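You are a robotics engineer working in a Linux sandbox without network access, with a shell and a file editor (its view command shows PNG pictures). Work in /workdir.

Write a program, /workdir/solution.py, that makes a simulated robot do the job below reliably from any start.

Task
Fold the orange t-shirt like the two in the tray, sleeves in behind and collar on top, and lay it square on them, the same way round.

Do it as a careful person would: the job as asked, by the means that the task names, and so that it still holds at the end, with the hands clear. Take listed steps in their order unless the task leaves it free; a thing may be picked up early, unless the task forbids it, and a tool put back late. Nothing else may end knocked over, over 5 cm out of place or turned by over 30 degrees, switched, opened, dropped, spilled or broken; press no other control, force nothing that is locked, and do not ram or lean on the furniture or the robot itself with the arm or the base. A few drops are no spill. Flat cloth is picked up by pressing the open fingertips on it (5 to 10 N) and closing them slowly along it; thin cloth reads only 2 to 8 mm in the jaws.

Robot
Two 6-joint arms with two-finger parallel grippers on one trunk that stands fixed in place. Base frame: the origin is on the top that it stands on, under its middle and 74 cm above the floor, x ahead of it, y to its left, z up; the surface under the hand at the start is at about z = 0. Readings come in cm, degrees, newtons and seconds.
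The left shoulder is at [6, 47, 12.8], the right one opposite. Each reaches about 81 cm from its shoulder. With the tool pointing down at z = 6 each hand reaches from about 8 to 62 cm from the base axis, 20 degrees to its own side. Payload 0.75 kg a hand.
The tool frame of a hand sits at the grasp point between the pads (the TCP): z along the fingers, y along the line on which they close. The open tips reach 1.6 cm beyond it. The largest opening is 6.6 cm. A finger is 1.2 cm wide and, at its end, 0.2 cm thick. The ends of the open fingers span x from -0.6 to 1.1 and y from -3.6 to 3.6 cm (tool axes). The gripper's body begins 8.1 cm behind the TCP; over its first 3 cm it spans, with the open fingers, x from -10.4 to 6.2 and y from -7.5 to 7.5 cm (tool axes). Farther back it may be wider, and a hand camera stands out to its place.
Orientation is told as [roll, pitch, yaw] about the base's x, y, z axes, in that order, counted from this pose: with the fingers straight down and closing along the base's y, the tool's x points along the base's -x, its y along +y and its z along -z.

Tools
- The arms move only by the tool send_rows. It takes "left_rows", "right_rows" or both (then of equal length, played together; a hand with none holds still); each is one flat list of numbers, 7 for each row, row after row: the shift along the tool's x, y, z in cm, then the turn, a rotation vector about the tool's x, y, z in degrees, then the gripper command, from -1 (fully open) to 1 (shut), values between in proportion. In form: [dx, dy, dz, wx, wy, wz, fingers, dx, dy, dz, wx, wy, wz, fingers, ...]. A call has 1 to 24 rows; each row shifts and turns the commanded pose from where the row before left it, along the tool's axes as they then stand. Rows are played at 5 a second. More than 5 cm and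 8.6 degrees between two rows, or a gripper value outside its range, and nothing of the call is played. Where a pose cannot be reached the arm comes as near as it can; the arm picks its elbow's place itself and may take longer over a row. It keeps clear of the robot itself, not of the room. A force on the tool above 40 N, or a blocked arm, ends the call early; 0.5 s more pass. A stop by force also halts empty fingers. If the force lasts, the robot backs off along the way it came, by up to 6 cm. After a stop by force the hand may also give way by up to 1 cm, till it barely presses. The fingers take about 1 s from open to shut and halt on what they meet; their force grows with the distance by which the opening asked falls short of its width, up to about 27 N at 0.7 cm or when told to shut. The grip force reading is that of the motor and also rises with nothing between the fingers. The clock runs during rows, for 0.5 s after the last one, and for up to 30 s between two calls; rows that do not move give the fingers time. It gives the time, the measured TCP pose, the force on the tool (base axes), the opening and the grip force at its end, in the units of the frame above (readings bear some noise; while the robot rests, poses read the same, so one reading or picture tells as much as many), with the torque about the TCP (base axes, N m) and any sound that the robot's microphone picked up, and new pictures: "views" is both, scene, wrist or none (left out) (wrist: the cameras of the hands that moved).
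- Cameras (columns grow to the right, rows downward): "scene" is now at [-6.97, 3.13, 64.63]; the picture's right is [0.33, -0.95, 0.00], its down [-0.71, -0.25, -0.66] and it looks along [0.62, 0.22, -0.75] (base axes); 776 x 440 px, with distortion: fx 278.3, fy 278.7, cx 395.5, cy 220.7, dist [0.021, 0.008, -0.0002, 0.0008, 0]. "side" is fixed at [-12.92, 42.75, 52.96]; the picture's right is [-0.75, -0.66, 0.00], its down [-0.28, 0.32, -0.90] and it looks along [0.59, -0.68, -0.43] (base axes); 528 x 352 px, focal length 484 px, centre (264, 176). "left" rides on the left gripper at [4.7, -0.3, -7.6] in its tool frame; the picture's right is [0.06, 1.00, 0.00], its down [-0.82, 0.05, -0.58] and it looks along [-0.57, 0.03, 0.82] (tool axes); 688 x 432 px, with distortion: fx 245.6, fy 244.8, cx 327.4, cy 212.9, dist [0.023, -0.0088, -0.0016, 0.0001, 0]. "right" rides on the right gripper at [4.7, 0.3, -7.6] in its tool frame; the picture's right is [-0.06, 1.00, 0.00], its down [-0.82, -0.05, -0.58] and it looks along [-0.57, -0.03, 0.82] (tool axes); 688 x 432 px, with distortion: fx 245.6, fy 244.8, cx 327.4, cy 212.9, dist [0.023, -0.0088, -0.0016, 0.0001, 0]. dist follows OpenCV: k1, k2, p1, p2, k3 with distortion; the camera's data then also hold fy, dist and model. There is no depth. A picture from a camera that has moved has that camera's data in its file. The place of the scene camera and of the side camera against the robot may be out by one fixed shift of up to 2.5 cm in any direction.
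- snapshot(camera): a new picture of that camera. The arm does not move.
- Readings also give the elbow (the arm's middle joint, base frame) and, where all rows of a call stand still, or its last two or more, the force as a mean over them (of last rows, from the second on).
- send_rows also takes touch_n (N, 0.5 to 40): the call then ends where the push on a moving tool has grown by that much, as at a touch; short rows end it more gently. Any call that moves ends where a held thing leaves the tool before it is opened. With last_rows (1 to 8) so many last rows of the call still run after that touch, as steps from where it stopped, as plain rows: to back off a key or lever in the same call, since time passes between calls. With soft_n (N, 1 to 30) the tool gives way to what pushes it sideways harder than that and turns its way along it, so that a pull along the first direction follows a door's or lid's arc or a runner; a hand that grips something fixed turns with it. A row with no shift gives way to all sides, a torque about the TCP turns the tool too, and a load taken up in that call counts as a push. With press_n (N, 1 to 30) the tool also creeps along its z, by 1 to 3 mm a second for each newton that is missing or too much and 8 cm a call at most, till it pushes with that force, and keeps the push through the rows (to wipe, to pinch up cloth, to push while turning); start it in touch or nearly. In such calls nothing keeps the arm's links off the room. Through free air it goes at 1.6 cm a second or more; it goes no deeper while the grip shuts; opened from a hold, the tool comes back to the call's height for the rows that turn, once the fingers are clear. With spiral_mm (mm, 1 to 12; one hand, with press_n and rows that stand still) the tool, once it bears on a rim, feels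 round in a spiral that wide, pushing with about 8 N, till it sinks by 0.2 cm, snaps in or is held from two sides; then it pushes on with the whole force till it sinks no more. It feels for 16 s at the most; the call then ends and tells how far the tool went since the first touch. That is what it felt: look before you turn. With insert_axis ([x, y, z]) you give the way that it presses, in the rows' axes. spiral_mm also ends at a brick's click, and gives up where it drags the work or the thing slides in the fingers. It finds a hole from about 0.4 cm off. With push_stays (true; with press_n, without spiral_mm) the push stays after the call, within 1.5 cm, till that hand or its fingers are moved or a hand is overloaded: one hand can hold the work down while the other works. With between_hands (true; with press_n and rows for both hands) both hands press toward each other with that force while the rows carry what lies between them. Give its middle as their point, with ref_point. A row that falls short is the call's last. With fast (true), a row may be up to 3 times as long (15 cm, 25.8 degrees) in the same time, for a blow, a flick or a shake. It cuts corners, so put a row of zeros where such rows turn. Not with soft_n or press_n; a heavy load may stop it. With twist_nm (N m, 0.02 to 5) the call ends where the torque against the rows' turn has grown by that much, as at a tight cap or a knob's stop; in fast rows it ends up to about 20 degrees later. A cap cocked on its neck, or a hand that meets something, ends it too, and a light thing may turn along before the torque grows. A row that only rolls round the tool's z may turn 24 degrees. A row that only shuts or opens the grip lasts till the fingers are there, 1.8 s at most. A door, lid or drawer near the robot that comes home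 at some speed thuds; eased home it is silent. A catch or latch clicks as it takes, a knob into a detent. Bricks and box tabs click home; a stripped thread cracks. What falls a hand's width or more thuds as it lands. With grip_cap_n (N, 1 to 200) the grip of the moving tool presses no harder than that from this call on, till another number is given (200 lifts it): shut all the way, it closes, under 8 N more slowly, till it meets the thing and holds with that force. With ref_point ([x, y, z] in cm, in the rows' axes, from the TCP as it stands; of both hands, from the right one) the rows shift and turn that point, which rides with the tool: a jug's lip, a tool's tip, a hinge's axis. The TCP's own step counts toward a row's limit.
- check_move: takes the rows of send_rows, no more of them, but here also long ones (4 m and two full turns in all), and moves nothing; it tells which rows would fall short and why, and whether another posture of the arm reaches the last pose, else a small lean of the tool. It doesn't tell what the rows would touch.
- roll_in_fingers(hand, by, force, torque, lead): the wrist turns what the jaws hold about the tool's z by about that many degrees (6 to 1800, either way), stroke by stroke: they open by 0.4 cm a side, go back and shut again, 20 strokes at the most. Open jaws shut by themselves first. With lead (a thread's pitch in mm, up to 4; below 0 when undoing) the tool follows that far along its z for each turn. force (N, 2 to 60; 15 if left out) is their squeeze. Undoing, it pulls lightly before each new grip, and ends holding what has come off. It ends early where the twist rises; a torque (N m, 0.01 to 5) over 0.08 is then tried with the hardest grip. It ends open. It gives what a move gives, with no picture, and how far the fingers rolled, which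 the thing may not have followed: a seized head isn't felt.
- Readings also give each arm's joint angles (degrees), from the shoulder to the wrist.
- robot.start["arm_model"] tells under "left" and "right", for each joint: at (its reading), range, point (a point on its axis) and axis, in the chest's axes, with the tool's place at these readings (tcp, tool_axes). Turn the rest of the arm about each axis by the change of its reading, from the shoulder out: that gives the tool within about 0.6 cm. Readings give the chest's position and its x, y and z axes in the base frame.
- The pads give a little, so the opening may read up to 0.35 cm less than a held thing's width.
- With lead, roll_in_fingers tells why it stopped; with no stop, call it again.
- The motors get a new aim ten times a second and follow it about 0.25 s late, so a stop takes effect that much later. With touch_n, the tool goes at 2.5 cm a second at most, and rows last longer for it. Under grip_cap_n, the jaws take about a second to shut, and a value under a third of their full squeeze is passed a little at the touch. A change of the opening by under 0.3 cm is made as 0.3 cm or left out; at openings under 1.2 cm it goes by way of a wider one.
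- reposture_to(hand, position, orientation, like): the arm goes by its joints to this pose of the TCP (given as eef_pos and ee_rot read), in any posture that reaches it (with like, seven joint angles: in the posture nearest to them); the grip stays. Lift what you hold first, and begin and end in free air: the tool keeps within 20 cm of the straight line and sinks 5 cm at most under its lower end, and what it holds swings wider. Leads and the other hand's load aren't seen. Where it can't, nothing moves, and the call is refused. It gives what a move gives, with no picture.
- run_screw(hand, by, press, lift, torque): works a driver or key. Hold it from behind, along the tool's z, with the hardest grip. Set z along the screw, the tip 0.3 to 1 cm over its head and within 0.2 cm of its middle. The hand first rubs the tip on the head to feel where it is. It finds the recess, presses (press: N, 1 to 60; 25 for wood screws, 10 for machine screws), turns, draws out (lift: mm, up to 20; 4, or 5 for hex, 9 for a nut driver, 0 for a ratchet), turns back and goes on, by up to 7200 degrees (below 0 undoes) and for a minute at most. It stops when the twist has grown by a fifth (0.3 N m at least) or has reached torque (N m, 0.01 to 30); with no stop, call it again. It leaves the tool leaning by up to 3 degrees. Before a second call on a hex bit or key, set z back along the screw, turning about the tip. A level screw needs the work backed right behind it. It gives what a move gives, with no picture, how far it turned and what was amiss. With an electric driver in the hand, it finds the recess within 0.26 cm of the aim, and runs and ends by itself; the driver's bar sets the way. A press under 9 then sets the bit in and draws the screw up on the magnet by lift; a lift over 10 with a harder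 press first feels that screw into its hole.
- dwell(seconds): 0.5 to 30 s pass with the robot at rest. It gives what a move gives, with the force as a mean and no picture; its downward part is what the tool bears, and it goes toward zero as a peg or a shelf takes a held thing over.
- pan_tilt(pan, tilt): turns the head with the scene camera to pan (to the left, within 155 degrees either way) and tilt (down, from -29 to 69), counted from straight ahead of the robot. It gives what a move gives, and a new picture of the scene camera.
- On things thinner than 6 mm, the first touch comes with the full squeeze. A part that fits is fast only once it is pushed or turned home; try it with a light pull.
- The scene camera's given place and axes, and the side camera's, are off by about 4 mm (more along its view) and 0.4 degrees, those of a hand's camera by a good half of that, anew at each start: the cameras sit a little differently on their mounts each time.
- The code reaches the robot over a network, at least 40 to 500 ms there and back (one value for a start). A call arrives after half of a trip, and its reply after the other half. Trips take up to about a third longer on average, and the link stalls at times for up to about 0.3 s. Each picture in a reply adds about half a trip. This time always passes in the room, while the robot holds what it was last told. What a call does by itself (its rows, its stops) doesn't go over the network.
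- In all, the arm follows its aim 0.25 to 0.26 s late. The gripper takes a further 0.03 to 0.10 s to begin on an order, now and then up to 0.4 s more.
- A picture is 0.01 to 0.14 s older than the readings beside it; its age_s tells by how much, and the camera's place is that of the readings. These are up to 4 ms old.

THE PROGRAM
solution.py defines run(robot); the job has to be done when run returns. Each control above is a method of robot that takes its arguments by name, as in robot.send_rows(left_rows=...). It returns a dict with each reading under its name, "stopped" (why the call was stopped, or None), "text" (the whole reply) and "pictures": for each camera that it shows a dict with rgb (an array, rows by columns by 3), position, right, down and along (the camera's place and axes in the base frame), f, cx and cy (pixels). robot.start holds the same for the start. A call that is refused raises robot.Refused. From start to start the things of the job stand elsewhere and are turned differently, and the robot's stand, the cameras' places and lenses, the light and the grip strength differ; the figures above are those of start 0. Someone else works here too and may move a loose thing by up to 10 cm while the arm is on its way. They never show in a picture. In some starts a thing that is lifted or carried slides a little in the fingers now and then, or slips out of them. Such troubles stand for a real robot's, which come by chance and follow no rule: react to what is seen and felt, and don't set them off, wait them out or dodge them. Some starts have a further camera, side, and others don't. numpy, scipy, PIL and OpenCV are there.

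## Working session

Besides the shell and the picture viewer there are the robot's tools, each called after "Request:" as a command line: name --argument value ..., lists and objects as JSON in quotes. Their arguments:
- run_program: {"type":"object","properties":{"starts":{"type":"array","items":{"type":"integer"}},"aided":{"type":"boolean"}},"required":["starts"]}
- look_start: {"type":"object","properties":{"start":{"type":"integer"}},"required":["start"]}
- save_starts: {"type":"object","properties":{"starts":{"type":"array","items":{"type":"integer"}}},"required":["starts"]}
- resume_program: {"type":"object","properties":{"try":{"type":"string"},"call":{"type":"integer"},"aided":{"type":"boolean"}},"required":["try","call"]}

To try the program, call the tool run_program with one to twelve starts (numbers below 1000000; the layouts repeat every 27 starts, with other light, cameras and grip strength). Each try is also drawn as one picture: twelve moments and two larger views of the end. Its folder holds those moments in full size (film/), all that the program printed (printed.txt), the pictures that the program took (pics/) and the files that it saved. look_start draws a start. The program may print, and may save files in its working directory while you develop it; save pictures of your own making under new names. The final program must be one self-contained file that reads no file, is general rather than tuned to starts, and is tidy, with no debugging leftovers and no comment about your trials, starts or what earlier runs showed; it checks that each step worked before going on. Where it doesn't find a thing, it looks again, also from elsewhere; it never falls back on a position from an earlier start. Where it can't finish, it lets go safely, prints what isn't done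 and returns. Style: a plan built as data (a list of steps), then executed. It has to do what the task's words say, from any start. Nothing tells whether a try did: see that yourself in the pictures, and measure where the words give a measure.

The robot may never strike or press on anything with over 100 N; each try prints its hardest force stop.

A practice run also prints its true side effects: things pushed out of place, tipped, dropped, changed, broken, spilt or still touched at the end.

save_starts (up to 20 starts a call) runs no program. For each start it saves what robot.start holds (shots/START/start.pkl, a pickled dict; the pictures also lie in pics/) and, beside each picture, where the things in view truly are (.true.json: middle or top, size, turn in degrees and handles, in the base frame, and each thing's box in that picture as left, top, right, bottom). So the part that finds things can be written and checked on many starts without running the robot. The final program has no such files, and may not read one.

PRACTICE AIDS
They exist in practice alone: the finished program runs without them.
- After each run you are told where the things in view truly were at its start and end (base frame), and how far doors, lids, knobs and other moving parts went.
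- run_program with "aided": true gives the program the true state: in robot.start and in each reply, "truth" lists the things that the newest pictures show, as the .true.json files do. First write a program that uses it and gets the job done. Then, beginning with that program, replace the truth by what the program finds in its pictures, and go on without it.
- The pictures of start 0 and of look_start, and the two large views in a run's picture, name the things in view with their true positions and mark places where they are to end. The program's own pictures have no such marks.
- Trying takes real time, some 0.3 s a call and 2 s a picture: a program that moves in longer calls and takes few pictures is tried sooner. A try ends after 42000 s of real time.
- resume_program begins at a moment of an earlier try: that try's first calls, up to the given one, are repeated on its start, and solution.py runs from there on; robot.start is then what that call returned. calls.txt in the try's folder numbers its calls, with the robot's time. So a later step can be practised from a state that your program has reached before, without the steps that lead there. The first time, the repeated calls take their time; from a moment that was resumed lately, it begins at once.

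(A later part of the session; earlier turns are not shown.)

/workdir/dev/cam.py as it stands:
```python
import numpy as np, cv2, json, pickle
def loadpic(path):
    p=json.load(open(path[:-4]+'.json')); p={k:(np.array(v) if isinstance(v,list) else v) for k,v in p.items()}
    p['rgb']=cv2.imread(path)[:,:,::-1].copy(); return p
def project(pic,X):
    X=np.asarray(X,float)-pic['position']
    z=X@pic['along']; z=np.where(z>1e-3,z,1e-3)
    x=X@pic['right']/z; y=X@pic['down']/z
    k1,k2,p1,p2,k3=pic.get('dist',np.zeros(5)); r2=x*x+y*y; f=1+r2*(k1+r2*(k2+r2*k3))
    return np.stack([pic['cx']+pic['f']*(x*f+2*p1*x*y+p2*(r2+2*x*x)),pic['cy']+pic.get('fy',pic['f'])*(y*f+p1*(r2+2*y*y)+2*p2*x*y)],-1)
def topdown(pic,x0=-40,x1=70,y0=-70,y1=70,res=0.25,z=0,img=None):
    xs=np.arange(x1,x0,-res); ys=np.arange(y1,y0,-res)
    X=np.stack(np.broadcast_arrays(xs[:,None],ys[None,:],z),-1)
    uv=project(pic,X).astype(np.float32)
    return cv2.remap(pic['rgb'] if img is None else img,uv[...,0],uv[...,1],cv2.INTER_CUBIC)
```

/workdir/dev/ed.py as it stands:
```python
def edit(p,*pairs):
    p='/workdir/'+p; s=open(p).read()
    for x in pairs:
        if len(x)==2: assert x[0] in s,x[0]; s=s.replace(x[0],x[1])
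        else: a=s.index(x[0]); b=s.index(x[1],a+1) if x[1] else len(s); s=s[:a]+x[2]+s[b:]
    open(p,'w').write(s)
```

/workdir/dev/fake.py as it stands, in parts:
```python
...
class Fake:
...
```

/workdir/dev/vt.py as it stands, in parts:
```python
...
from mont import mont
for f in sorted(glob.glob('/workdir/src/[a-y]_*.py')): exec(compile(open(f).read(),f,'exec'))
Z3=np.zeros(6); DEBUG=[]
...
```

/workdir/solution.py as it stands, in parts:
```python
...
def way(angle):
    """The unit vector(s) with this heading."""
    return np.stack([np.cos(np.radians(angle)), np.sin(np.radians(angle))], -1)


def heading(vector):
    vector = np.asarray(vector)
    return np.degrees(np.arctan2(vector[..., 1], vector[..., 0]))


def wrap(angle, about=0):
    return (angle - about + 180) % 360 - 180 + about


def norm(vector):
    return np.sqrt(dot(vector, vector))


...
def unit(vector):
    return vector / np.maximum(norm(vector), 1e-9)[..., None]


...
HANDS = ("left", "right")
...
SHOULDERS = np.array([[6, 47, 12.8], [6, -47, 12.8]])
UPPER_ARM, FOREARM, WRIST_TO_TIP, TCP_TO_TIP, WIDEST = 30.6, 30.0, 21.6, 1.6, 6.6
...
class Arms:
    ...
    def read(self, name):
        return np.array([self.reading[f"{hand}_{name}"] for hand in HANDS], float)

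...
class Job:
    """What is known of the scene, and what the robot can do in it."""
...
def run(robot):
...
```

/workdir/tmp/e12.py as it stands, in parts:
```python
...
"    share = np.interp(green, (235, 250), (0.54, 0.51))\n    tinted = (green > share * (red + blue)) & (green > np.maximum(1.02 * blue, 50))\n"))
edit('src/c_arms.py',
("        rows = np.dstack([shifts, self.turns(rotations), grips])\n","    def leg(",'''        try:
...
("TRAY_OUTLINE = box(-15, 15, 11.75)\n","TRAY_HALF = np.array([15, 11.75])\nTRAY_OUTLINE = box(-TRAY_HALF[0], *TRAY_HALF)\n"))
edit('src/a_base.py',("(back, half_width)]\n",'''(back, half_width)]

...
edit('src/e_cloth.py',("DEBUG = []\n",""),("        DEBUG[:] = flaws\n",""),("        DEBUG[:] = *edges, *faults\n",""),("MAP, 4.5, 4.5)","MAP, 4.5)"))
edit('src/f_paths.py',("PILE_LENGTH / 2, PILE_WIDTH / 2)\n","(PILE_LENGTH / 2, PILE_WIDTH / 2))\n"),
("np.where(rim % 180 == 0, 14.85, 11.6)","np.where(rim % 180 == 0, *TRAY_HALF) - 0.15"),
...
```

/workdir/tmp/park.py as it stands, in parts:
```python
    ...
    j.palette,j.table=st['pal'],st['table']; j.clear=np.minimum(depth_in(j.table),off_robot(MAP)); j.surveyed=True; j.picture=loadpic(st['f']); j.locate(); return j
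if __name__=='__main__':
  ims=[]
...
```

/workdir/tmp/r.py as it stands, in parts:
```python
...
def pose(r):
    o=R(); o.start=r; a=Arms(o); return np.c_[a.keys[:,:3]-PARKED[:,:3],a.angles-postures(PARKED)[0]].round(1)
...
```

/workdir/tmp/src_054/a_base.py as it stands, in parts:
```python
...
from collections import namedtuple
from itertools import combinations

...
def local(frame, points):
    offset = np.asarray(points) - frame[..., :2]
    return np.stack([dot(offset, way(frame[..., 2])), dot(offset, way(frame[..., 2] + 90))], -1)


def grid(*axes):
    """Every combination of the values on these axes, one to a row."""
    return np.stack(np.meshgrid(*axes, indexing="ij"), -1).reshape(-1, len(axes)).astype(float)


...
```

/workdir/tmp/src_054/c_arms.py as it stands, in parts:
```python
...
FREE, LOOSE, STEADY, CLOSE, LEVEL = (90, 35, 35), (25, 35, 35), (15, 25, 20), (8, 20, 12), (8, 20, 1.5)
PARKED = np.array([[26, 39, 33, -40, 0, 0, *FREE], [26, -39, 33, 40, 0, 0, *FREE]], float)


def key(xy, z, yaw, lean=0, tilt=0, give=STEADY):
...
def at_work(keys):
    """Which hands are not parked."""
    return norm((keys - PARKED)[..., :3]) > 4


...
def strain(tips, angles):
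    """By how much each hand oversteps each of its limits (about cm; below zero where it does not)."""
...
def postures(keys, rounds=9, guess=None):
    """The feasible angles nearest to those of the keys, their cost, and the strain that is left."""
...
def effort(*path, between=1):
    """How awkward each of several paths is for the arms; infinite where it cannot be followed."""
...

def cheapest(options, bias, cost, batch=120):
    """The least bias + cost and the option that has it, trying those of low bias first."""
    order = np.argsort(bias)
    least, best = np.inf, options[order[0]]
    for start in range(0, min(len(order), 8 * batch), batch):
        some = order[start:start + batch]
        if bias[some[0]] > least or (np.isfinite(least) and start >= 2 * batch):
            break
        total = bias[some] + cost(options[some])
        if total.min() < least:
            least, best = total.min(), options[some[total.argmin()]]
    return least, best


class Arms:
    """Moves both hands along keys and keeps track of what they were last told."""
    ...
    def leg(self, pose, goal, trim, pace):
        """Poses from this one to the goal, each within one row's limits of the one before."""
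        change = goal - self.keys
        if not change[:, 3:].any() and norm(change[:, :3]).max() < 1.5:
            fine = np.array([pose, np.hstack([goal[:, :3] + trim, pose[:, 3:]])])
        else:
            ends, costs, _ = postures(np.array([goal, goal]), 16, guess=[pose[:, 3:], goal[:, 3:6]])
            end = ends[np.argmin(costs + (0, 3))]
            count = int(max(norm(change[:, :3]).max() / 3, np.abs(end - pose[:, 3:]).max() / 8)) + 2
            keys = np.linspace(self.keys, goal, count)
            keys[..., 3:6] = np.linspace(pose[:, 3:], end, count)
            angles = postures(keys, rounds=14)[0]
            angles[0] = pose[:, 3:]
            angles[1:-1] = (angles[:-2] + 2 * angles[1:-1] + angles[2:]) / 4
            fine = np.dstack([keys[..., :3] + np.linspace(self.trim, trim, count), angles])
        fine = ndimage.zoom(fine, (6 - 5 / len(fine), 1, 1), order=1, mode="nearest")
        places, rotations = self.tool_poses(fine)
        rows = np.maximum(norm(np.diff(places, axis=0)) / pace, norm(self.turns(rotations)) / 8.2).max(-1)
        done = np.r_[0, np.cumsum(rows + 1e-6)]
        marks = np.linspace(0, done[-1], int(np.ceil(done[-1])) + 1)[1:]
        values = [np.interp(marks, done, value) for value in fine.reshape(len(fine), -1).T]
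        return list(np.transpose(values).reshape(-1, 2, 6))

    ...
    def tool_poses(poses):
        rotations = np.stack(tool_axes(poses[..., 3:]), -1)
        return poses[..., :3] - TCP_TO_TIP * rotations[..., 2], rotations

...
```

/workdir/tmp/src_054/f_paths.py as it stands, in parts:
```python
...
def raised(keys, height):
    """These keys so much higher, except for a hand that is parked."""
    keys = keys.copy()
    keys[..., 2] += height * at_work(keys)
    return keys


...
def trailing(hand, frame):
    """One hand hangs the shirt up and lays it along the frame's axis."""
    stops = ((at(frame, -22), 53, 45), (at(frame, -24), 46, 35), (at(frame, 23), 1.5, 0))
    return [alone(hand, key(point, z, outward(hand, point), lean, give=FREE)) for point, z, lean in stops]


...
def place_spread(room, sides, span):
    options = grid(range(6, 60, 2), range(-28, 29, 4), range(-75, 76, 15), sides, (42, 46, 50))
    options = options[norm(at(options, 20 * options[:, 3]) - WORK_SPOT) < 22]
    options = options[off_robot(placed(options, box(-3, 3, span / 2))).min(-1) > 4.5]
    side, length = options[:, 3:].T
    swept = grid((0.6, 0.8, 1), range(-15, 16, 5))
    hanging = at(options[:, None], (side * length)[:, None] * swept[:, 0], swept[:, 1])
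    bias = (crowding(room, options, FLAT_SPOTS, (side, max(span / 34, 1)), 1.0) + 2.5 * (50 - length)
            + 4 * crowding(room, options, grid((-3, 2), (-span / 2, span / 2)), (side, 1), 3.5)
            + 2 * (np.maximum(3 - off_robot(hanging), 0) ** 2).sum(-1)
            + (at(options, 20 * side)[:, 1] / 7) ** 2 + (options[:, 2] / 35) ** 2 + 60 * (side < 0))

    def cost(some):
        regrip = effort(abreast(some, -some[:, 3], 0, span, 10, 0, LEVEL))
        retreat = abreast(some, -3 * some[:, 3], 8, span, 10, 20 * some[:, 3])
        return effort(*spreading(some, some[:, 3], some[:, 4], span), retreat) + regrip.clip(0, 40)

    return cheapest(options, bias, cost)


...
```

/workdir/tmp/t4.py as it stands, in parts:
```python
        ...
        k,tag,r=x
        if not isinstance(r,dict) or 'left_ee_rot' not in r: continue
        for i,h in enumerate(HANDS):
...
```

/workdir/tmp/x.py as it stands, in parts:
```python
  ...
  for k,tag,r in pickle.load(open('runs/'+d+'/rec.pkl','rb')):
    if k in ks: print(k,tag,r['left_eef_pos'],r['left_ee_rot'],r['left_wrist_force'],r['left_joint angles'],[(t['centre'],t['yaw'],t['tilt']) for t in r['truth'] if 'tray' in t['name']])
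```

```bash
cd /workdir && cat > dev/joints.py <<'E'
# wrist joints (4,5,6) of a commanded pose, continuing from the last ones
def wrist_joints(hand,p,R,last):
    tip=p+TCP_TO_TIP*R[:,2]; w=tip-WRIST_TO_TIP*R[:,2]-SHOULDERS[hand]; s,r,b=norm(w),norm(w[:2]),heading(w)
    rise=np.arctan2(w[2],r)+np.arccos(np.clip((UPPER_ARM**2+s*s-FOREARM**2)/(2*UPPER_ARM*s),-1,1))
    f=unit(w-UPPER_ARM*np.r_[np.cos(rise)*way(b),np.sin(rise)]); h=np.r_[way(b+90),0]
    F=np.stack([np.cross(h,f),h,f],-1); a=Rotation.from_matrix(F.T@R).as_euler('ZYZ',degrees=True)
    c=[wrap(a,last),wrap(a*(1,-1,1)+(180,0,180),last)]
    return min(c,key=lambda q:norm(q-last))
E
cat > tmp/dj.py <<'E'
import sys,glob,os; sys.path.insert(0,'/workdir/dev')
d='/workdir/runs/'+sys.argv[1]
exec(open(d+'/solution.py').read()); exec(open('/workdir/dev/joints.py').read())
from fake import Fake
from cam import loadpic
seq=[int(x) for x in sys.argv[2].split(',')]; nohold=[int(x) for x in sys.argv[3].split(',')]
class F(Fake):
    def out(s,cam=None):
        r=Fake.out(s,cam); r['pictures']={'scene':s.pic}; r['left_gripper_width']=r['right_gripper_width']=0 if s.cur in nohold else .3; r['left_wrist_force']=r['right_wrist_force']=[0,0,20]; return r
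    def send_rows(s,**k):
        for i,h in enumerate(HANDS):
            p,R=s.p[h]
            for x in np.reshape(k[h+'_rows'],(-1,7)):
                p,R=p+R@x[:3],R@Rotation.from_rotvec(x[3:6],degrees=True).as_matrix(); s.j[i].append(wrist_joints(i,p,R,s.j[i][-1]))
        return Fake.send_rows(s,**k)
f=F(int(d.split('start')[1])%27,lambda s:None); f.j=[[np.array(f.start[h+'_joint angles'][4:])] for h in HANDS]; f.cur=0; _look=Job.look
print([wrist_joints(i,*f.p[h],f.j[i][-1]).round() for i,h in enumerate(HANDS)],f.j)
def look(job):
    if not seq: raise SystemExit
    f.cur=seq.pop(0); f.pic=loadpic(f'{d}/pics/{f.cur:03d}_scene.png'); _look(job)
Job.look=look; _attempt=attempt
def attempt(job,act,name):
    f.j=[j[-1:] for j in f.j]
    try: return _attempt(job,act,name)
    finally:
        print(f.cur,act.__name__,*[f"{HANDS[i][0]} min {np.min(j,0).round()} max {np.max(j,0).round()} step {np.abs(np.diff(j,axis=0)).max(initial=0):.0f}" for i,j in enumerate(f.j)])
        if len(seq)<1: print(np.array(f.j[1]).round().astype(int).tolist())
run(f)
E
timeout 280 python3 tmp/dj.py 054_start458 2,15,26,37,49,59,70,105,114,126,139 126 2>&1 | cut -c1-1500; timeout 280 python3 tmp/dj.py 054_start462 2,14,38,45,62,72,83,103,113,122,141,150,161,172,172 14 2>&1 | cut -c1-1500
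```

```text
[array([  0., 109., -27.]), array([-0., 85., -0.])] [[array([  0. , 109.4,  26.6])], [array([-0.1, 85.4, -0.3])]]
2 search l min [  0. 109. -18.] max [  0. 113.  27.] step 44 r min [ -0.  85. -18.] max [ -0. 113.  -0.] step 6
15 open_out l min [-22.  24. -42.] max [ 33. 113.  76.] step 16 r min [-12.  16. -69.] max [ 47. 113.  10.] step 9
26 open_out l min [-52.  34. -23.] max [ 34. 113.  82.] step 21 r min [-72.  21. -92.] max [ 53. 113. 101.] step 30
37 spread l min [-36.  34. -23.] max [ 34. 113.  80.] step 21 r min [-32.  26. -89.] max [ 52. 113.  14.] step 17
49 spread l min [-37.  36.   4.] max [  0. 115.  71.] step 9 r min [  0.  43. -68.] max [ 81. 116.  20.] step 10
59 fold_half l min [-10.  55.  18.] max [  4. 114. 132.] step 8 r min [  0.  24. -48.] max [ 90. 113.  51.] step 28
70 draw_tray l min [  0. 113.  18.] max [  0. 113.  18.] step 0 r min [ -15.   36. -138.] max [ 11. 113.  44.] step 22
105 fold_sides l min [-84.  22.   0.] max [  0. 113.  76.] step 15 r min [-33.  22. -88.] max [ 66. 113.  50.] step 12
114 make_room l min [  0. 113.  18.] max [  0. 113.  18.] step 0 r min [ -0.  51. -29.] max [ 12. 113. -17.] step 8
126 open_out l min [  0. 113.  18.] max [  0. 113.  18.] step 0 r min [-135. -106.  -18.] max [  0. 113. 128.] step 29
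Setback while trying to open the shirt out until its hem shows: a hand has no hold on the shirt
139 open_out l min [-14.  42.  18.] max [  0. 113.  75.] step 9 r min [-180. -113.   90.] max [-122.  -57.  177.] step 15
[[-122, -106, 90], [-127, -97, 95], [-133, -86, 104], [-142, -72, 119], [-152, -62, 133], [-159, -58, 143], [-165, -57, 151], [-169, -57, 157], [-173, -60, 161], [-175, -64, 164], [-177, -69, 167], [-178, -78, 168], [-178, -72, 168], [-178, -66, 168], [-178, -61, 167], [-178, -59, 167], [-178, -57, 167], [-178, -57, 167], [-178, -57, 167], [-178, -57, 167], [-178, -57, 167], [-178, -57, 167], [-178, -57, 167], [-178, -57, 167], [-178, -57, 167], [-178, -58, 167], [-178, -64, 168], [-178, -70, 168], [-178, -70, 170], [-179, -72, 172], [-179, -74, 174], [-180, -77, 176], [-180, -81, 176], [-180, -86, 177], [-180, -91, 176], [-180, -96, 174], [-180, -102, 171], [-180, -108, 167], [-180, -113, 162]]
139 open_out l min [-44.  32. -45.] max [ 43. 113.  72.] step 18 r min [-223. -113.  108.] max [-135.  -32.  225.] step 18
[[-180, -113, 162], [-180, -108, 168], [-180, -103, 172], [-180, -98, 175], [-180, -94, 177], [-180, -90, 177], [-180, -86, 177], [-180, -83, 176], [-179, -81, 175], [-179, -80, 173], [-179, -80, 171], [-178, -82, 168], [-178, -76, 168], [-178, -70, 168], [-178, -65, 168], [-178, -63, 168], [-178, -61, 168], [-178, -61, 168], [-178, -61, 168], [-178, -61, 168], [-178, -61, 168], [-178, -61, 168], [-178, -61, 168], [-178, -61, 168], [-178, -66, 168], [-178, -72, 168], [-178, -79, 168], [-178, -86, 169], [-178, -80, 166], [-177, -76, 164], [-175, -72, 160], [-173, -69, 156], [-170, -67, 152], [-165, -65, 147], [-160, -64, 142], [-154, -64, 136], [-148, -64, 132], [-141, -66, 128], [-135, -68, 125], [-135, -68, 125], [-139, -66, 119], [-144, -63, 114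], [-149, -60, 111], [-155, -56, 108], [-157, -52, 109], [-160, -49, 111], [-163, -46, 115], [-166, -45, 119], [-170, -44, 124], [-174, -43, 129], [-178, -43, 135], [-182, -43, 141], [-185, -43, 147], [-188, -43, 153], [-191, -44, 159], [-193, -44, 165], [-194, -44, 170], [-194, -44, 175], [-194, -44, 180], [-193, -43, 184], [-203, -36, 197], [-217, -32, 215], [-217, -32, 215], [-223, -35, 225], [-214, -44, 214], [-208, -54, 208]]
[array([ 0., 85.,  0.]), array([ -0., 117.,  29.])] [[array([-0.2, 85.4, -0.3])], [array([  0. , 116.9,  29.3])]]
2 search l min [-0. 85. -0.] max [  0. 113.  18.] step 6 r min [ -0. 113. -18.] max [  0. 117.  29.] step 10
14 make_room l min [ -0.  35. -46.] max [ 15. 113.  83.] step 14 r min [  0. 113. -18.] max [  0. 113. -18.] step 0
Setback while trying to open the shirt out until its hem shows: a hand has no hold on the shirt
38 open_out l min [-33.  46.   7.] max [ -0. 119.  60.] step 7 r min [ -0.  54. -18.] max [  1. 113.  27.] step 11
45 open_out l min [-64.  31.  17.] max [ 20. 119.  95.] step 14 r min [-17.  43. -57.] max [ 29. 113.  19.] step 10
62 open_out l min [-98.  30. -33.] max [ 41. 128. 122.] step 20 r min [ -44.   50. -109.] max [ 27. 119.  59.] step 11
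72 open_out l min [-91.  29. -26.] max [  0. 113.  83.] step 16 r min [ -17.   41. -124.] max [ 59. 119.  11.] step 13
83 spread l min [-58.  42. -43.] max [  0. 113.  77.] step 12 r min [-13.  44. -94.] max [ 49. 119.  12.] step 11
103 spread l min [-58.  31.  17.] max [ 20. 113.  90.] step 14 r min [-14.  44. -50.] max [ 30. 113.  19.] step 10
113 open_out l min [-61.  31.  17.] max [ 20. 113.  92.] step 14 r min [-16.  43. -65.] max [ 30. 113.  19.] step 10
122 spread l min [-56.  31.  17.] max [ 20. 113.  99.] step 14 r min [-16.  43. -77.] max [ 49. 113.  19.] step 10
141 spread l min [-62.  31.  17.] max [ 20. 113.  95.] step 14 r min [-17.  43. -57.] max [ 29. 113.  19.] step 10
150 open_out l min [-28.  49. -53.] max [ 43. 113.  81.] step 12 r min [-34.  54. -69.] max [ 18. 119.  39.] step 10
161 open_out l min [  0. 113.  18.] max [  0. 113.  18.] step 0 r min [-11.  16. -90.] max [ 58. 113.  28.] step 19
172 open_out l min [-59.  20.  18.] max [ 11. 113.  97.] step 13 r min [-47.  37. -90.] max [ 58. 119.  89.] step 19
172 open_out l min [-208. -113.   18.] max [ -0. 113. 226.] step 65 r min [ -5.  35. -70.] max [ 23. 119.  36.] step 11
[[0, 113, -18], [0, 109, -15], [0, 105, -12], [0, 101, -8], [0, 97, -5], [0, 92, -2], [0, 88, 2], [-1, 83, 5], [-1, 79, 8], [-2, 74, 11], [-2, 69, 14], [-3, 64, 17], [-3, 57, 17], [-4, 49, 18], [-4, 41, 19], [-4, 38, 19], [-5, 35, 19], [-5, 35, 19], [-4, 44, 18], [-3, 53, 18], [-3, 61, 17], [-3, 68, 17], [-1, 72, 15], [1, 77, 14], [2, 81, 13], [4, 84, 12], [5, 88, 12], [7, 93, 13], [9, 98, 13], [10, 102, 14], [11, 103, 15], [11, 104, 15], [12, 105, 16], [12, 106, 16], [13, 107, 16], [13, 107, 17], [13, 108, 17], [14, 109, 18], [14, 110, 18], [15, 111, 19], [16, 112, 20], [16, 113, 21], [17, 114, 22], [19, 116, 24], [20, 117, 27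], [23, 119, 30], [23, 119, 30], [12, 116, 31], [4, 115, 33], [-2, 114, 36], [0, 109, 31], [2, 105, 24], [4, 101, 17], [6, 98, 8], [8, 95, 0], [10, 92, -10], [12, 89, -18], [13, 86, -27], [14, 83, -34], [14, 79, -41], [14, 76, -47], [15, 72, -52], [15, 69, -57], [15, 67, -61], [15, 64, -64], [15, 63, -67], [17, 68, -69], [18, 74, -70], [18, 74, -70], [17, 79, -70], [17, 85, -68], [17, 91, -66], [16, 89, -61], [15, 88, -55], [14, 89, -49], [12, 91, -43], [10, 94, -37], [7, 98, -31], [5, 102, -26], [3, 108, -22], [0, 113, -18]]
172 spread l min [-231. -113.  153.] max [-160.  -31.  270.] step 14 r min [-13.  44. -85.] max [ 38. 113.  19.] step 10
[[0, 113, -18], [1, 106, -19], [2, 100, -21], [4, 93, -25], [6, 86, -30], [9, 81, -36], [13, 76, -43], [17, 72, -51], [22, 70, -59], [26, 70, -67], [31, 72, -74], [35, 76, -80], [38, 84, -83], [33, 83, -84], [29, 81, -84], [24, 79, -84], [22, 78, -85], [21, 77, -85], [21, 77, -85], [18, 80, -83], [16, 83, -82], [14, 88, -80], [12, 93, -78], [17, 93, -75], [22, 92, -71], [26, 90, -67], [29, 88, -63], [32, 85, -60], [35, 81, -56], [36, 76, -53], [37, 71, -50], [36, 65, -46], [34, 60, -42], [31, 54, -38], [31, 54, -38], [32, 54, -41], [32, 53, -44], [32, 53, -47], [32, 52, -49], [28, 49, -48], [24, 47, -45], [19, 45, -41], [14, 44, -36], [9, 44, -30], [4, 44, -25], [0, 45, -19], [-4, 46, -13], [-8, 47, -8], [-10, 48, -3], [-12, 50, 1], [-13, 52, 5], [-13, 54, 8], [-13, 56, 10], [-12, 59, 12], [-11, 68, 13], [-9, 76, 15], [-8, 85, 17], [-8, 95, 19], [-8, 95, 19], [-2, 99, 17], [4, 101, 16], [2, 101, 15], [0, 102, 15]]
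```

```bash
cd /workdir && cat > dev/legs.py <<'E'
# usage: legs.py RUNDIR... : replays the looks of clean runs and stores every leg that is planned -> tmp/legs/*.pkl
import sys,glob,os,pickle; sys.path.insert(0,'/workdir/dev')
for f in sorted(glob.glob('/workdir/src/[a-y]_*.py')): exec(compile(open(f).read(),f,'exec'))
exec(open('/workdir/dev/joints.py').read())
from fake import Fake
from cam import loadpic
os.makedirs('/workdir/tmp/legs',exist_ok=True)
class F(Fake):
    def out(s,cam=None):
        r=Fake.out(s,cam); r['pictures']={'scene':s.pic}; r['left_gripper_width']=r['right_gripper_width']=0 if s.cur in s.nohold else .3; r['left_wrist_force']=r['right_wrist_force']=[0,0,20]; return r
_look,_leg,_attempt=Job.look,Arms.leg,attempt
def look(job):
    if not seq: raise SystemExit
    f.cur=seq.pop(0); f.pic=loadpic(f'{d}/pics/{f.cur:03d}_scene.png'); _look(job)
def leg(a,pose,goal,trim,pace):
    legs.append(dict(id=(name,f.cur,f.act),keys=a.keys.copy(),trim0=np.array(a.trim),pose=pose.copy(),goal=goal.copy(),trim=np.array(trim),pace=pace)); return _leg(a,pose,goal,trim,pace)
def attempt(job,act,n): f.act=act.__name__; return _attempt(job,act,n)
Job.look,Arms.leg=look,leg; print=lambda *a:None
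for name in sys.argv[1:]:
    d='/workdir/runs/'+name; ns=sorted(int(os.path.basename(x)[:3]) for x in glob.glob(d+'/pics/*_scene.png'))[1:]
    seq=[n for n in ns if n+1 in ns and n-1 not in ns]+ns[-1:]
    if name=='054_start458': seq=[2,15,26,37,49,59,70,105,114,126,139]
    if name=='054_start462': seq=[2,14,38,45,62,72,83,103,113,122,141,150,161,172,172]
    f=F(int(name.split('start')[1])%27,lambda s:None); f.cur=0; f.nohold={'054_start458':[126],'054_start462':[14]}.get(name,[]); legs=[]
    try: run(f)
    except SystemExit: pass
    pickle.dump(legs,open(f'/workdir/tmp/legs/{name}.pkl','wb'))
E
cat > dev/legchk.py <<'E'
import sys,glob,pickle,time
for f in sorted(glob.glob('/workdir/src/[a-y]_*.py')): exec(compile(open(f).read(),f,'exec'))
exec(open('/workdir/dev/joints.py').read())
np.set_printoptions(suppress=True,linewidth=200)
def check(l):
    a=Arms.__new__(Arms); a.keys,a.trim=l['keys'],l['trim0']
    poses=np.array([l['pose']]+a.leg(l['pose'],l['goal'],l['trim'],l['pace'])); P,R=a.tool_poses(poses); J=[]
    for h in (0,1):
        j=[wrist_joints(h,P[0,h],R[0,h],np.array([0,90,0]))]
        if j[0][1]<0: j[0]=wrap(j[0]*(1,-1,1)+(180,0,180))
        for p,r in zip(P[1:,h],R[1:,h]): j.append(wrist_joints(h,p,r,j[-1]))
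        J.append(j)
    return poses,np.swapaxes(J,0,1)
def one(f):
    out=[]
    for i,l in enumerate(pickle.load(open(f,'rb'))):
        if norm((l['goal']-l['keys'])[:,:3]).max()<1.5: continue
        poses,J=check(l); st=strain(poses[...,:3],poses[...,3:]).max((0,1))
        out.append((l['id'],i,J[...,1].min(),np.abs(J[...,0]).max(),J[...,1].max(),np.abs(J[...,2]).max(),np.abs(np.diff(J,axis=0)).max(),len(poses),st))
    return out
if __name__=='__main__':
    from multiprocessing import Pool
    res=sum(Pool().map(one,sorted(glob.glob('/workdir/tmp/legs/*.pkl'))),[]); print(len(res),'legs',sum(r[7] for r in res),'rows')
    for r in res:
        if r[2]<11 or r[3]>135 or r[4]>126 or r[5]>173 or r[6]>50 or r[8].max()>2.2: print(*r[0],r[1],'minbend %.0f j4 %.0f maxbend %.0f j6 %.0f step %.0f n %d'%r[2:8],'strain',r[8].argmax(),r[8].max().round(1))
E
nproc; export OMP_NUM_THREADS=1; (ls runs | grep -E '^(054|051|045|044)_' | sort -r | timeout 560 xargs -P $(nproc) -n 2 python3 dev/legs.py) 2>&1 | tail; ls tmp/legs | wc -l
```

```text
2
22
```

```bash
cd /workdir && OMP_NUM_THREADS=1 timeout 570 python3 dev/legchk.py
```

```text
3397 legs 21193 rows
051_start431 185 fold_half 184 minbend 72 j4 21 maxbend 108 j6 117 step 10 n 20 strain 10 5.1
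051_start449 188 spread 208 minbend 57 j4 86 maxbend 139 j6 123 step 17 n 32 strain 0 10.3
051_start449 201 spread 227 minbend 59 j4 89 maxbend 145 j6 123 step 14 n 32 strain 0 11.8
054_start458 126 open_out 140 minbend -106 j4 135 maxbend 113 j6 128 step 29 n 17 strain 4 4.3
054_start462 45 open_out 51 minbend 54 j4 98 maxbend 128 j6 122 step 13 n 39 strain 0 11.6
054_start462 172 open_out 204 minbend -74 j4 163 maxbend 119 j6 152 step 65 n 25 strain 4 5.0
```

```bash
cd /workdir && (export OMP_NUM_THREADS=1; ls runs | grep -E '^(054|051|045|044)_' | while read r; do [ -f tmp/legs/$r.pkl ] || echo $r; done | nohup xargs -P 1 -n 30 python3 dev/legs.py >tmp/legs.log 2>&1 &) ; cat > tmp/lg1.py <<'E'
__name__='x'
exec(open('/workdir/dev/legchk.py').read())
for a in sys.argv[1:]:
    n,i,h=a.split(':'); h=int(h); l=pickle.load(open(f'/workdir/tmp/legs/{n}.pkl','rb'))[int(i)]
    print(n,'from',l['pose'].round().tolist(),'goal',l['goal'].round().tolist()); poses,J=check(l); st=strain(poses[...,:3],poses[...,3:])
    print(np.c_[poses[:,h],J[:,h],st[:,h].argmax(-1),st[:,h].max(-1)][::2].round().astype(int))
E
python3 tmp/lg1.py 054_start458:140:1 054_start462:204:0 054_start462:51:0 051_start449:208:0 051_start431:184:0
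```

```text
054_start458 from [[26.0, 39.0, 33.0, -40.0, 0.0, 0.0], [24.0, 28.0, 10.0, 70.0, 66.0, -0.0]] goal [[26.0, 39.0, 33.0, -40.0, 0.0, 0.0, 90.0, 35.0, 35.0], [26.0, -39.0, 33.0, 40.0, 0.0, 0.0, 90.0, 35.0, 35.0]]
[[  24   28   10   70   66    0  -30   16   33    0    0]
 [  24   19   13   63   64   -1  -74   16   80    4    0]
 [  24   11   16   61   64   -1  -92   16   99    4    0]
 [  24    4   19   72   63    0  -85   -3   84    4    4]
 [  25   -4   21   76   61    1 -117  -16  110    4    0]
 [  25  -13   24   70   61    0 -135  -22  128    4   -2]
 [  25  -22   27   74   59    1 -127  -52  112    1    0]
 [  26  -30   30   79   58    1 -122  -86   96    1    0]
 [  26  -39   33   70   57    0 -122 -106   90    1    0]]
054_start462 from [[38.0, 3.0, 15.0, -129.0, 11.0, 2.0], [17.0, -23.0, 15.0, 51.0, 10.0, 0.0]] goal [[-21.0, 4.0, 50.0, -75.0, 10.0, -0.0, 25.0, 35.0, 35.0], [-12.0, -28.0, 50.0, 105.0, 10.0, 0.0, 25.0, 35.0, 35.0]]
[[  38    3   15 -129   11    2  -10   93   78    0    0]
 [  30    3   20 -123   18    0  -17   88   69    0   -3]
 [  23    3   24 -118   25   -2  -22   84   58    0   -6]
 [  15    3   29 -112   32   -4  -25   79   45    7   -7]
 [   7    4   33 -108   39   -6  -24   72   29    7   -2]
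 [   4    4   35 -110   55  -10  -39   57   38    7    0]
 [   2    4   36 -112   71  -13  -62   43   54    7    0]
 [   0    4   37 -104   82  -14  -76   16   64    7    1]
 [  -2    4   39  -90   84  -10  -99  -17   87    7    2]
 [  -4    4   40  -83   75   -5 -121  -39  113    7    1]
 [  -7    4   42  -90   62   -5 -152  -50  143    7   -1]
 [ -13    4   45  -93   56  -11 -160  -64  145    7   -2]
 [ -21    4   50  -88   63  -13 -141  -74  131    0    0]]
054_start462 from [[52.0, 5.0, 15.0, -167.0, -13.0, 21.0], [26.0, -3.0, 15.0, 16.0, 10.0, 0.0]] goal [[3.0, -14.0, 50.0, -30.0, 10.0, -0.0, 25.0, 35.0, 35.0], [27.0, -28.0, 50.0, 150.0, 10.0, 0.0, 25.0, 35.0, 35.0]]
[[  52    5   15 -167  -13   21    0   70  122    0    0]
 [  47    3   19 -154  -16   20   12   76   99    0    0]
 [  43    1   22 -143  -18   24   20   80   82   10    0]
 [  40    0   24 -137  -29   23   35   99   74    0    2]
 [  37   -1   26 -129  -33   15   41  117   75    0    7]
 [  36   -1   27 -123  -22    6   26  125   70    0   10]
 [  35   -2   27 -117   -9   -3    8  128   61    0   11]
 [  35   -2   28 -112    3  -11  -11  128   49    0   11]
 [  34   -2   28 -107   13  -22  -29  127   36    0   11]
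 [  34   -2   28 -102   20  -34  -45  125   24    0   10]
 [  33   -3   29  -98   28  -46  -59  119   12    0    8]
 [  32   -3   29  -94   35  -58  -70  111    2    0    5]
 [  31   -3   30  -90   36  -73  -81  105   -9    0    3]
 [  30   -4   31  -86   34  -89  -90  101   -3    0    1]
 [  27   -5   33  -82   26  -99  -98  100   -5    0    0]
 [  22   -7   36  -74   20  -91  -91   93   -7    0    0]
 [  19   -8   39  -69   14  -93  -93   90   -9    0    0]
 [  15   -9   41  -60   14  -80  -77   80  -16    0    0]
 [   9  -12   46  -48    4  -86  -78   69  -22    0    0]
 [   3  -14   50  -37   -3  -94  -80   55  -23    0    0]]
051_start449 from [[9.0, 11.0, 15.0, 11.0, 10.0, 0.0], [32.0, 15.0, 15.0, 207.0, -39.0, -13.0]] goal [[12.0, 14.0, 50.0, -90.0, 10.0, -0.0, 25.0, 35.0, 35.0], [12.0, -14.0, 50.0, 90.0, 10.0, 0.0, 25.0, 35.0, 35.0]]
[[   9   11   15   11   10    0   10   80 -104    7   -1]
 [   9   11   20   -3   12   -8   12   77  -92   10   -1]
 [  10   11   24  -17   14  -15   10   74  -76   10   -2]
 [  10   12   29  -30   16  -21    1   73  -57   10   -2]
 [  10   12   30  -34   17  -25   -4   72  -50   10   -3]
 [  10   12   31  -38   18  -27   -7   72  -45   10   -4]
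 [  10   12   32  -39   18  -28   -9   72  -42   10   -3]
 [  10   12   33  -41   19  -29  -11   73  -40   10   -1]
 [  11   12   33  -42   19  -30  -13   73  -38   10   -2]
 [  11   12   33  -43   19  -30  -15   74  -35   10   -4]
 [  11   12   34  -45   19  -31  -18   75  -32    1   -7]
 [  11   12   35  -48   20  -32  -20   76  -29    1   -7]
 [  11   12   36  -50   20  -34  -23   77  -26    1   -7]
 [  11   13   39  -59   21  -39  -35   85  -15    1   -8]
 [  11   13   42  -69   23  -44  -46   95   -8    0   -7]
 [  12   14   47  -85   26  -53  -63  111   -8    0   -3]]
051_start431 from [[15.0, 1.0, 22.0, -15.0, 10.0, 0.0], [42.0, -7.0, 22.0, 164.0, 0.0, -13.0]] goal [[49.0, 8.0, 31.0, -150.0, 10.0, 0.0, 15.0, 25.0, 20.0], [25.0, -6.0, 31.0, 30.0, 10.0, -0.0, 15.0, 25.0, 20.0]]
[[  15    1   22  -15   10    0    9   94  -67    7   -2]
 [  19    2   23  -30   11    5   12   96  -47   10   -1]
 [  22    2   24  -43   15   11   17   94  -31   10    0]
 [  26    3   25  -56   11   18   21   96  -13   10    1]
 [  30    4   26  -70    9   19   19   95    6   10    2]
 [  34    5   27  -84    7   25   21   88   23   10    2]
 [  37    6   28  -95    7   25   15   85   39   10    5]
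 [  40    6   29 -105   14   26    3   75   57   10    1]
 [  43    7   29 -115   15   30   -5   72   74   10    0]
 [  47    8   30 -128   12   34  -12   74   93    0   -1]]
```

```bash
cd /workdir && sleep 420; ls tmp/legs | wc -l; cat > tmp/lg2.py <<'E'
__name__='x'
exec(open('/workdir/dev/legchk.py').read())
from collections import Counter
C=Counter()
for f in sorted(glob.glob('/workdir/tmp/legs/*.pkl')):
    L=pickle.load(open(f,'rb'))
    for i,l in enumerate(L):
        g=l['goal']
        if g[0,2]==50 and g[:,0].mean()<22:
            poses,J=check(l); st=strain(poses[...,:3],poses[...,3:])
            C[(int(l['id'][0].split('start')[1])%27,str(g[:,:2].round().astype(int).tolist()),str(poses[-1,:,4:].round(-1).astype(int).tolist()),int(st.max()))]+=1
for k in sorted(C): print(*k,C[k])
E
python3 tmp/lg2.py; timeout 100 python3 dev/seen.py 054 462 --story --range 0,190 --ppc 2.4 --cols 9 --box=-15,62,-35,37
```

```text
41
2 [[12, 14], [12, -14]] [[30, -50], [30, 50]] 0 2
2 [[12, 14], [12, -14]] [[30, -60], [30, 60]] 0 1
2 [[12, 14], [12, -14]] [[40, 0], [20, 60]] 0 1
3 [[-21, 4], [-12, -27]] [[70, -10], [30, 0]] 0 1
3 [[-21, 4], [-12, -28]] [[60, -10], [20, 30]] 4 1
3 [[-9, 13], [9, -19]] [[60, 40], [30, 0]] 0 1
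3 [[3, -13], [31, -29]] [[0, -90], [30, -40]] 0 1
3 [[3, -14], [27, -28]] [[0, -90], [10, -30]] 11 1
3 [[31, 41], [3, 13]] [[0, 30], [10, 90]] 0 1
3 [[4, -9], [21, -26]] [[10, -80], [20, -30]] 0 1
3 [[5, -10], [29, -24]] [[0, -80], [50, -40]] 0 1
3 [[5, -5], [25, -25]] [[10, -70], [40, -20]] 0 3
3 [[6, -6], [24, -24]] [[20, -70], [30, -30]] 0 1
6 [[12, 14], [12, -14]] [[30, -60], [30, 60]] 0 1
6 [[12, 14], [12, -14]] [[30, 30], [40, 20]] 0 1
10 [[5, -22], [29, -36]] [[10, -110], [0, -30]] 0 1
13 [[14, 2], [14, -26]] [[50, 0], [40, 20]] 0 6
13 [[14, 2], [14, -26]] [[50, 10], [20, -50]] 0 1
13 [[14, 2], [14, -26]] [[50, 10], [40, 20]] 0 1
13 [[14, 2], [14, -26]] [[50, 20], [40, 20]] 0 2
17 [[12, 14], [12, -14]] [[30, -30], [40, 40]] 0 1
17 [[12, 14], [12, -14]] [[30, -60], [30, 60]] 0 2
17 [[12, 14], [12, -14]] [[30, -60], [30, 60]] 10 1
17 [[12, 14], [12, -14]] [[30, -60], [30, 60]] 11 1
17 [[12, 14], [12, -14]] [[50, 30], [30, 40]] 0 1
26 [[12, 14], [12, -14]] [[30, -60], [30, 60]] 0 2
26 [[12, 18], [12, -10]] [[30, -20], [20, 70]] 0 1
26 [[12, 18], [12, -10]] [[30, -20], [20, 80]] 0 1
```

View /workdir/tmp/m.png

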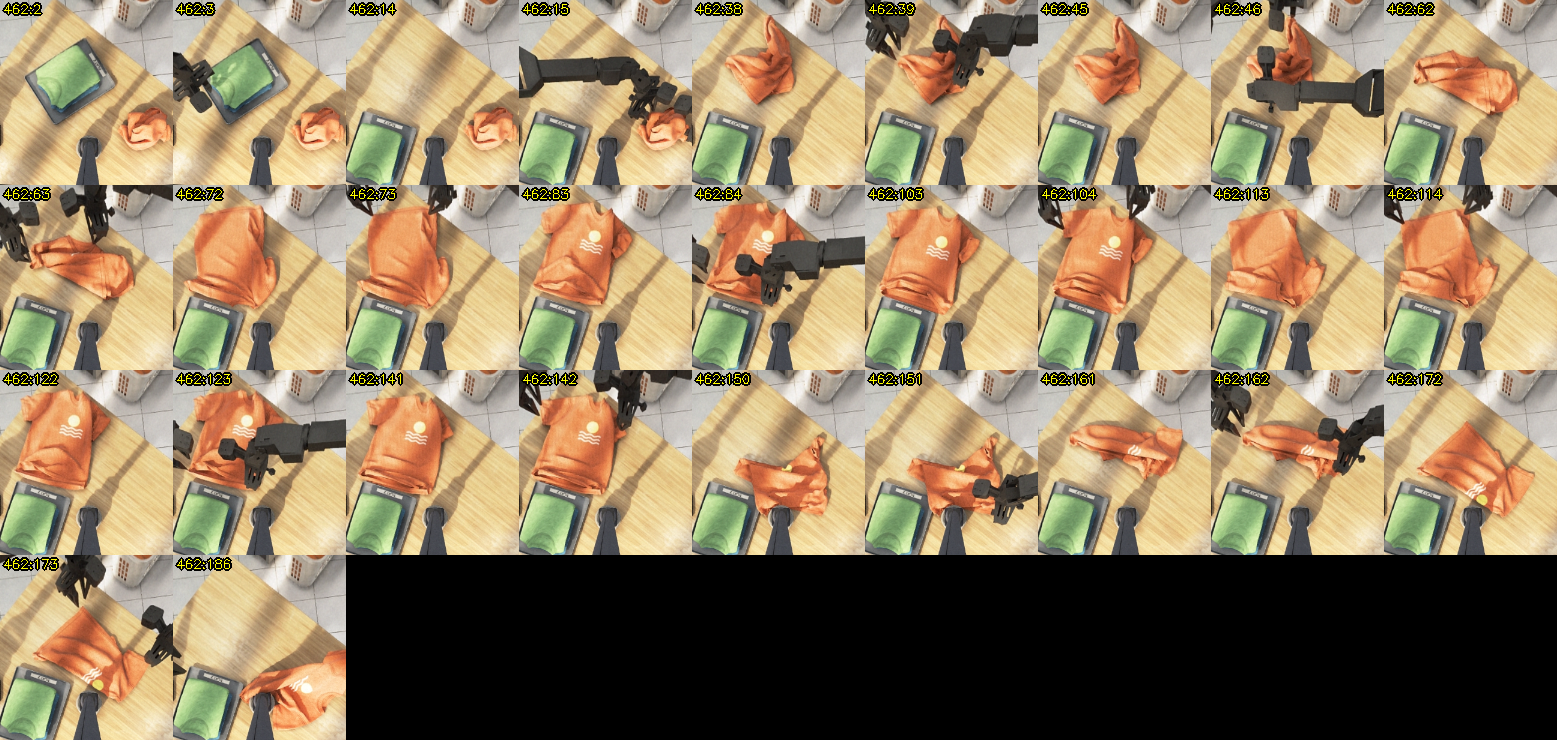

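```bash
cd /workdir && cat > tmp/stress.py <<'E'
__name__='x'
exec(open('/workdir/dev/legchk.py').read())
rng=np.random.default_rng(0); groups={}
for f in sorted(glob.glob('/workdir/tmp/legs/0*.pkl')):
    for l in pickle.load(open(f,'rb')):
        g=l['goal']; w=tuple(at_work(g))
        if g[0,2]==50 or 53 in g[:,2] or (l['id'][2]=='fold_half' and g[0,2]==31): groups.setdefault((w,g[:,2].max()),[]).append(l)
out=[]
for k,G in groups.items():
    print(k,len(G))
    for i in range(400 if k[1]==50 else 80):
        a,b=G[rng.integers(len(G))],G[rng.integers(len(G))]; out.append(dict(a,goal=b['goal'],id=('mix',int(k[1]),'')))
for hand in (0,1):
    o=grid(range(14,48,4),range(-28,29,4),range(-180,180,15)); o=o[rng.permutation(len(o))[:300]]; o=o[np.isfinite(effort(*trailing(hand,o)))][:50]
    for p in o:
        a=Arms.__new__(Arms); a.keys=PARKED.copy(); a.trim=np.zeros((2,3)); pose=np.hstack([PARKED[:,:3],postures(PARKED)[0]]); path=trailing(hand,p)
        for g in path+[raised(path[-1],9),PARKED]:
            out.append(dict(id=('trail',int(g[hand,2]),''),keys=a.keys.copy(),trim0=a.trim,pose=pose,goal=g,trim=a.trim,pace=4.6)); pose=a.leg(pose,g,a.trim,4.6)[-1]; a.keys=g
for i in (0,1): pickle.dump(out[i::2],open(f'/workdir/tmp/legs/s{i}.pkl','wb'))
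E
export OMP_NUM_THREADS=1; ls tmp/legs | wc -l; python3 tmp/stress.py; timeout 450 python3 dev/legchk.py > tmp/chk0.txt; wc -l tmp/chk0.txt; grep -c 'minbend -' tmp/chk0.txt; head -1 tmp/chk0.txt; awk '{print $1,$2}' tmp/chk0.txt | grep -E 'mix|trail' | sort | uniq -c; grep 'minbend -' tmp/chk0.txt | awk '{print $1,$2}' | sort | uniq -c; grep '^0' tmp/chk0.txt
```

```text
48
((np.True_, np.True_), np.float64(50.0)) 267
((np.True_, np.True_), np.float64(31.0)) 60
((np.True_, np.False_), np.float64(53.0)) 13
((np.False_, np.True_), np.float64(53.0)) 5
((np.False_, np.True_), np.float64(31.0)) 2
((np.True_, np.False_), np.float64(31.0)) 4
17 tmp/chk0.txt
2
8226 legs 56207 rows
      2 mix 31
      3 mix 50
      1 trail 33
      1 trail 53
      1 054_start458 126
      1 054_start462 172
045_start418 372 fold_sides 468 minbend 28 j4 57 maxbend 104 j6 103 step 16 n 13 strain 0 2.9
045_start418 378 fold_sides 494 minbend 28 j4 57 maxbend 104 j6 103 step 16 n 13 strain 0 2.9
045_start419 2 search 0 minbend 94 j4 0 maxbend 117 j6 55 step 12 n 10 strain 0 2.4
051_start431 185 fold_half 184 minbend 72 j4 21 maxbend 108 j6 117 step 10 n 20 strain 10 5.1
051_start449 188 spread 208 minbend 57 j4 86 maxbend 139 j6 123 step 17 n 32 strain 0 10.3
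051_start449 201 spread 227 minbend 59 j4 89 maxbend 145 j6 123 step 14 n 32 strain 0 11.8
054_start458 126 open_out 140 minbend -106 j4 135 maxbend 113 j6 128 step 29 n 17 strain 4 4.3
054_start462 45 open_out 51 minbend 54 j4 98 maxbend 128 j6 122 step 13 n 39 strain 0 11.6
054_start462 172 open_out 204 minbend -74 j4 163 maxbend 119 j6 152 step 65 n 25 strain 4 5.0
```

```bash
cd /workdir && python3 - <<'E'
import sys; sys.path.insert(0,'dev')
from ed import edit
edit('src/a_base.py',("from itertools import combinations","from contextlib import suppress\nfrom itertools import combinations, product"))
edit('src/c_arms.py',
("PARKED = np.array([[26, 39, 33, -40, 0, 0, *FREE], [26, -39, 33, 40, 0, 0, *FREE]], float)\n",
"""PARKED = np.array([[26, 39, 33, -40, 0, 0, *FREE], [26, -39, 33, 40, 0, 0, *FREE]], float)
USUAL_JOINTS, WRIST_BEND = [20, -10, 0, 80, 0, 110, 0], 5
"""),
("def cheapest(",'''def refined(poses):
    return ndimage.zoom(poses, (6 - 5 / len(poses), 1, 1), order=1, mode="nearest")


def transit(start, goal):
    """The hands' angles all along the straight way between two keys: the first course that does, else the best."""
    ends, costs, _ = postures(np.array([goal, goal]), 16, guess=[start[:, 3:6], goal[:, 3:6]])
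    courses = []
    for righting, end in product((0, 0.6, 1), ends[np.argsort(costs + (0, 3))]):
        count = int(max(norm((goal - start)[:, :3]).max() / 3, np.abs(end - start[:, 3:6]).max() / 8)) + 2
        keys = np.linspace(start, np.hstack([goal[:, :3], end, goal[:, 6:]]), count)
        keys[..., 4:6] *= 1 - righting * np.sin(np.linspace(0, np.pi, count))[:, None, None]
        angles = postures(keys, rounds=14)[0]
        angles[0] = start[:, 3:6]
        angles[1:-1] = (angles[:-2] + 2 * angles[1:-1] + angles[2:]) / 4
        courses.append((strain(refined(keys[..., :3]), refined(angles)).max(), angles))
        if courses[-1][0] < 2:
            break
    return min(courses, key=lambda course: course[0])[1]


def cheapest('''),
("        change = goal - self.keys\n","        places, rotations = self.tool_poses(fine)",'''        change = goal - self.keys
        if not change[:, 3:].any() and norm(change[:, :3]).max() < 1.5:
            angles = np.array([pose[:, 3:], pose[:, 3:]])
        else:
            angles = transit(np.hstack([self.keys[:, :3], pose[:, 3:], self.keys[:, 6:]]), goal)
        fine = refined(np.dstack([np.linspace(pose[:, :3], goal[:, :3] + trim, len(angles)), angles]))
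'''))
edit('src/f_paths.py',("""    side, length = options[:, 3:].T
""","""    post = local(options[:, :3], np.zeros(2))
    options = options[(np.abs(post[:, 1]) > span / 2 + 5) | (np.abs(post[:, 0] * options[:, 3] - 25) > 28)]
    side, length = options[:, 3:].T
"""))
import pickle
rec=pickle.load(open('runs/052_start430/rec.pkl','rb')); print(rec[0][2]['left_joint angles'],rec[0][2]['right_joint angles'],rec[0][2]['left_eef_pos'],rec[0][2]['left_ee_rot'])
E
OMP_NUM_THREADS=1 timeout 550 python3 dev/legchk.py
```

```text
[20.8, -23.8, 0.0, 90.2, 0.7, 112.8, -19.4] [20.8, -22.5, 0.0, 90.2, 0.9, 112.7, -18.8] [25.65, 39.25, 34.7] [-0.4, -1.0, -40.5]
8226 legs 56146 rows
045_start419 2 search 0 minbend 94 j4 0 maxbend 117 j6 55 step 12 n 10 strain 0 2.4
051_start431 185 fold_half 184 minbend 77 j4 19 maxbend 108 j6 117 step 10 n 19 strain 10 2.9
054_start462 45 open_out 51 minbend 55 j4 96 maxbend 116 j6 122 step 13 n 37 strain 10 4.6
054_start462 172 open_out 204 minbend 10 j4 58 maxbend 119 j6 78 step 47 n 30 strain 4 1.9
mix 50  84 minbend 33 j4 87 maxbend 119 j6 106 step 24 n 44 strain 7 5.5
mix 31  379 minbend 50 j4 94 maxbend 115 j6 143 step 13 n 17 strain 7 8.9
mix 50  18 minbend 21 j4 91 maxbend 119 j6 136 step 36 n 38 strain 7 2.8
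mix 50  167 minbend 51 j4 91 maxbend 121 j6 122 step 16 n 40 strain 7 7.2
mix 31  370 minbend 50 j4 94 maxbend 115 j6 143 step 13 n 17 strain 7 8.9
```

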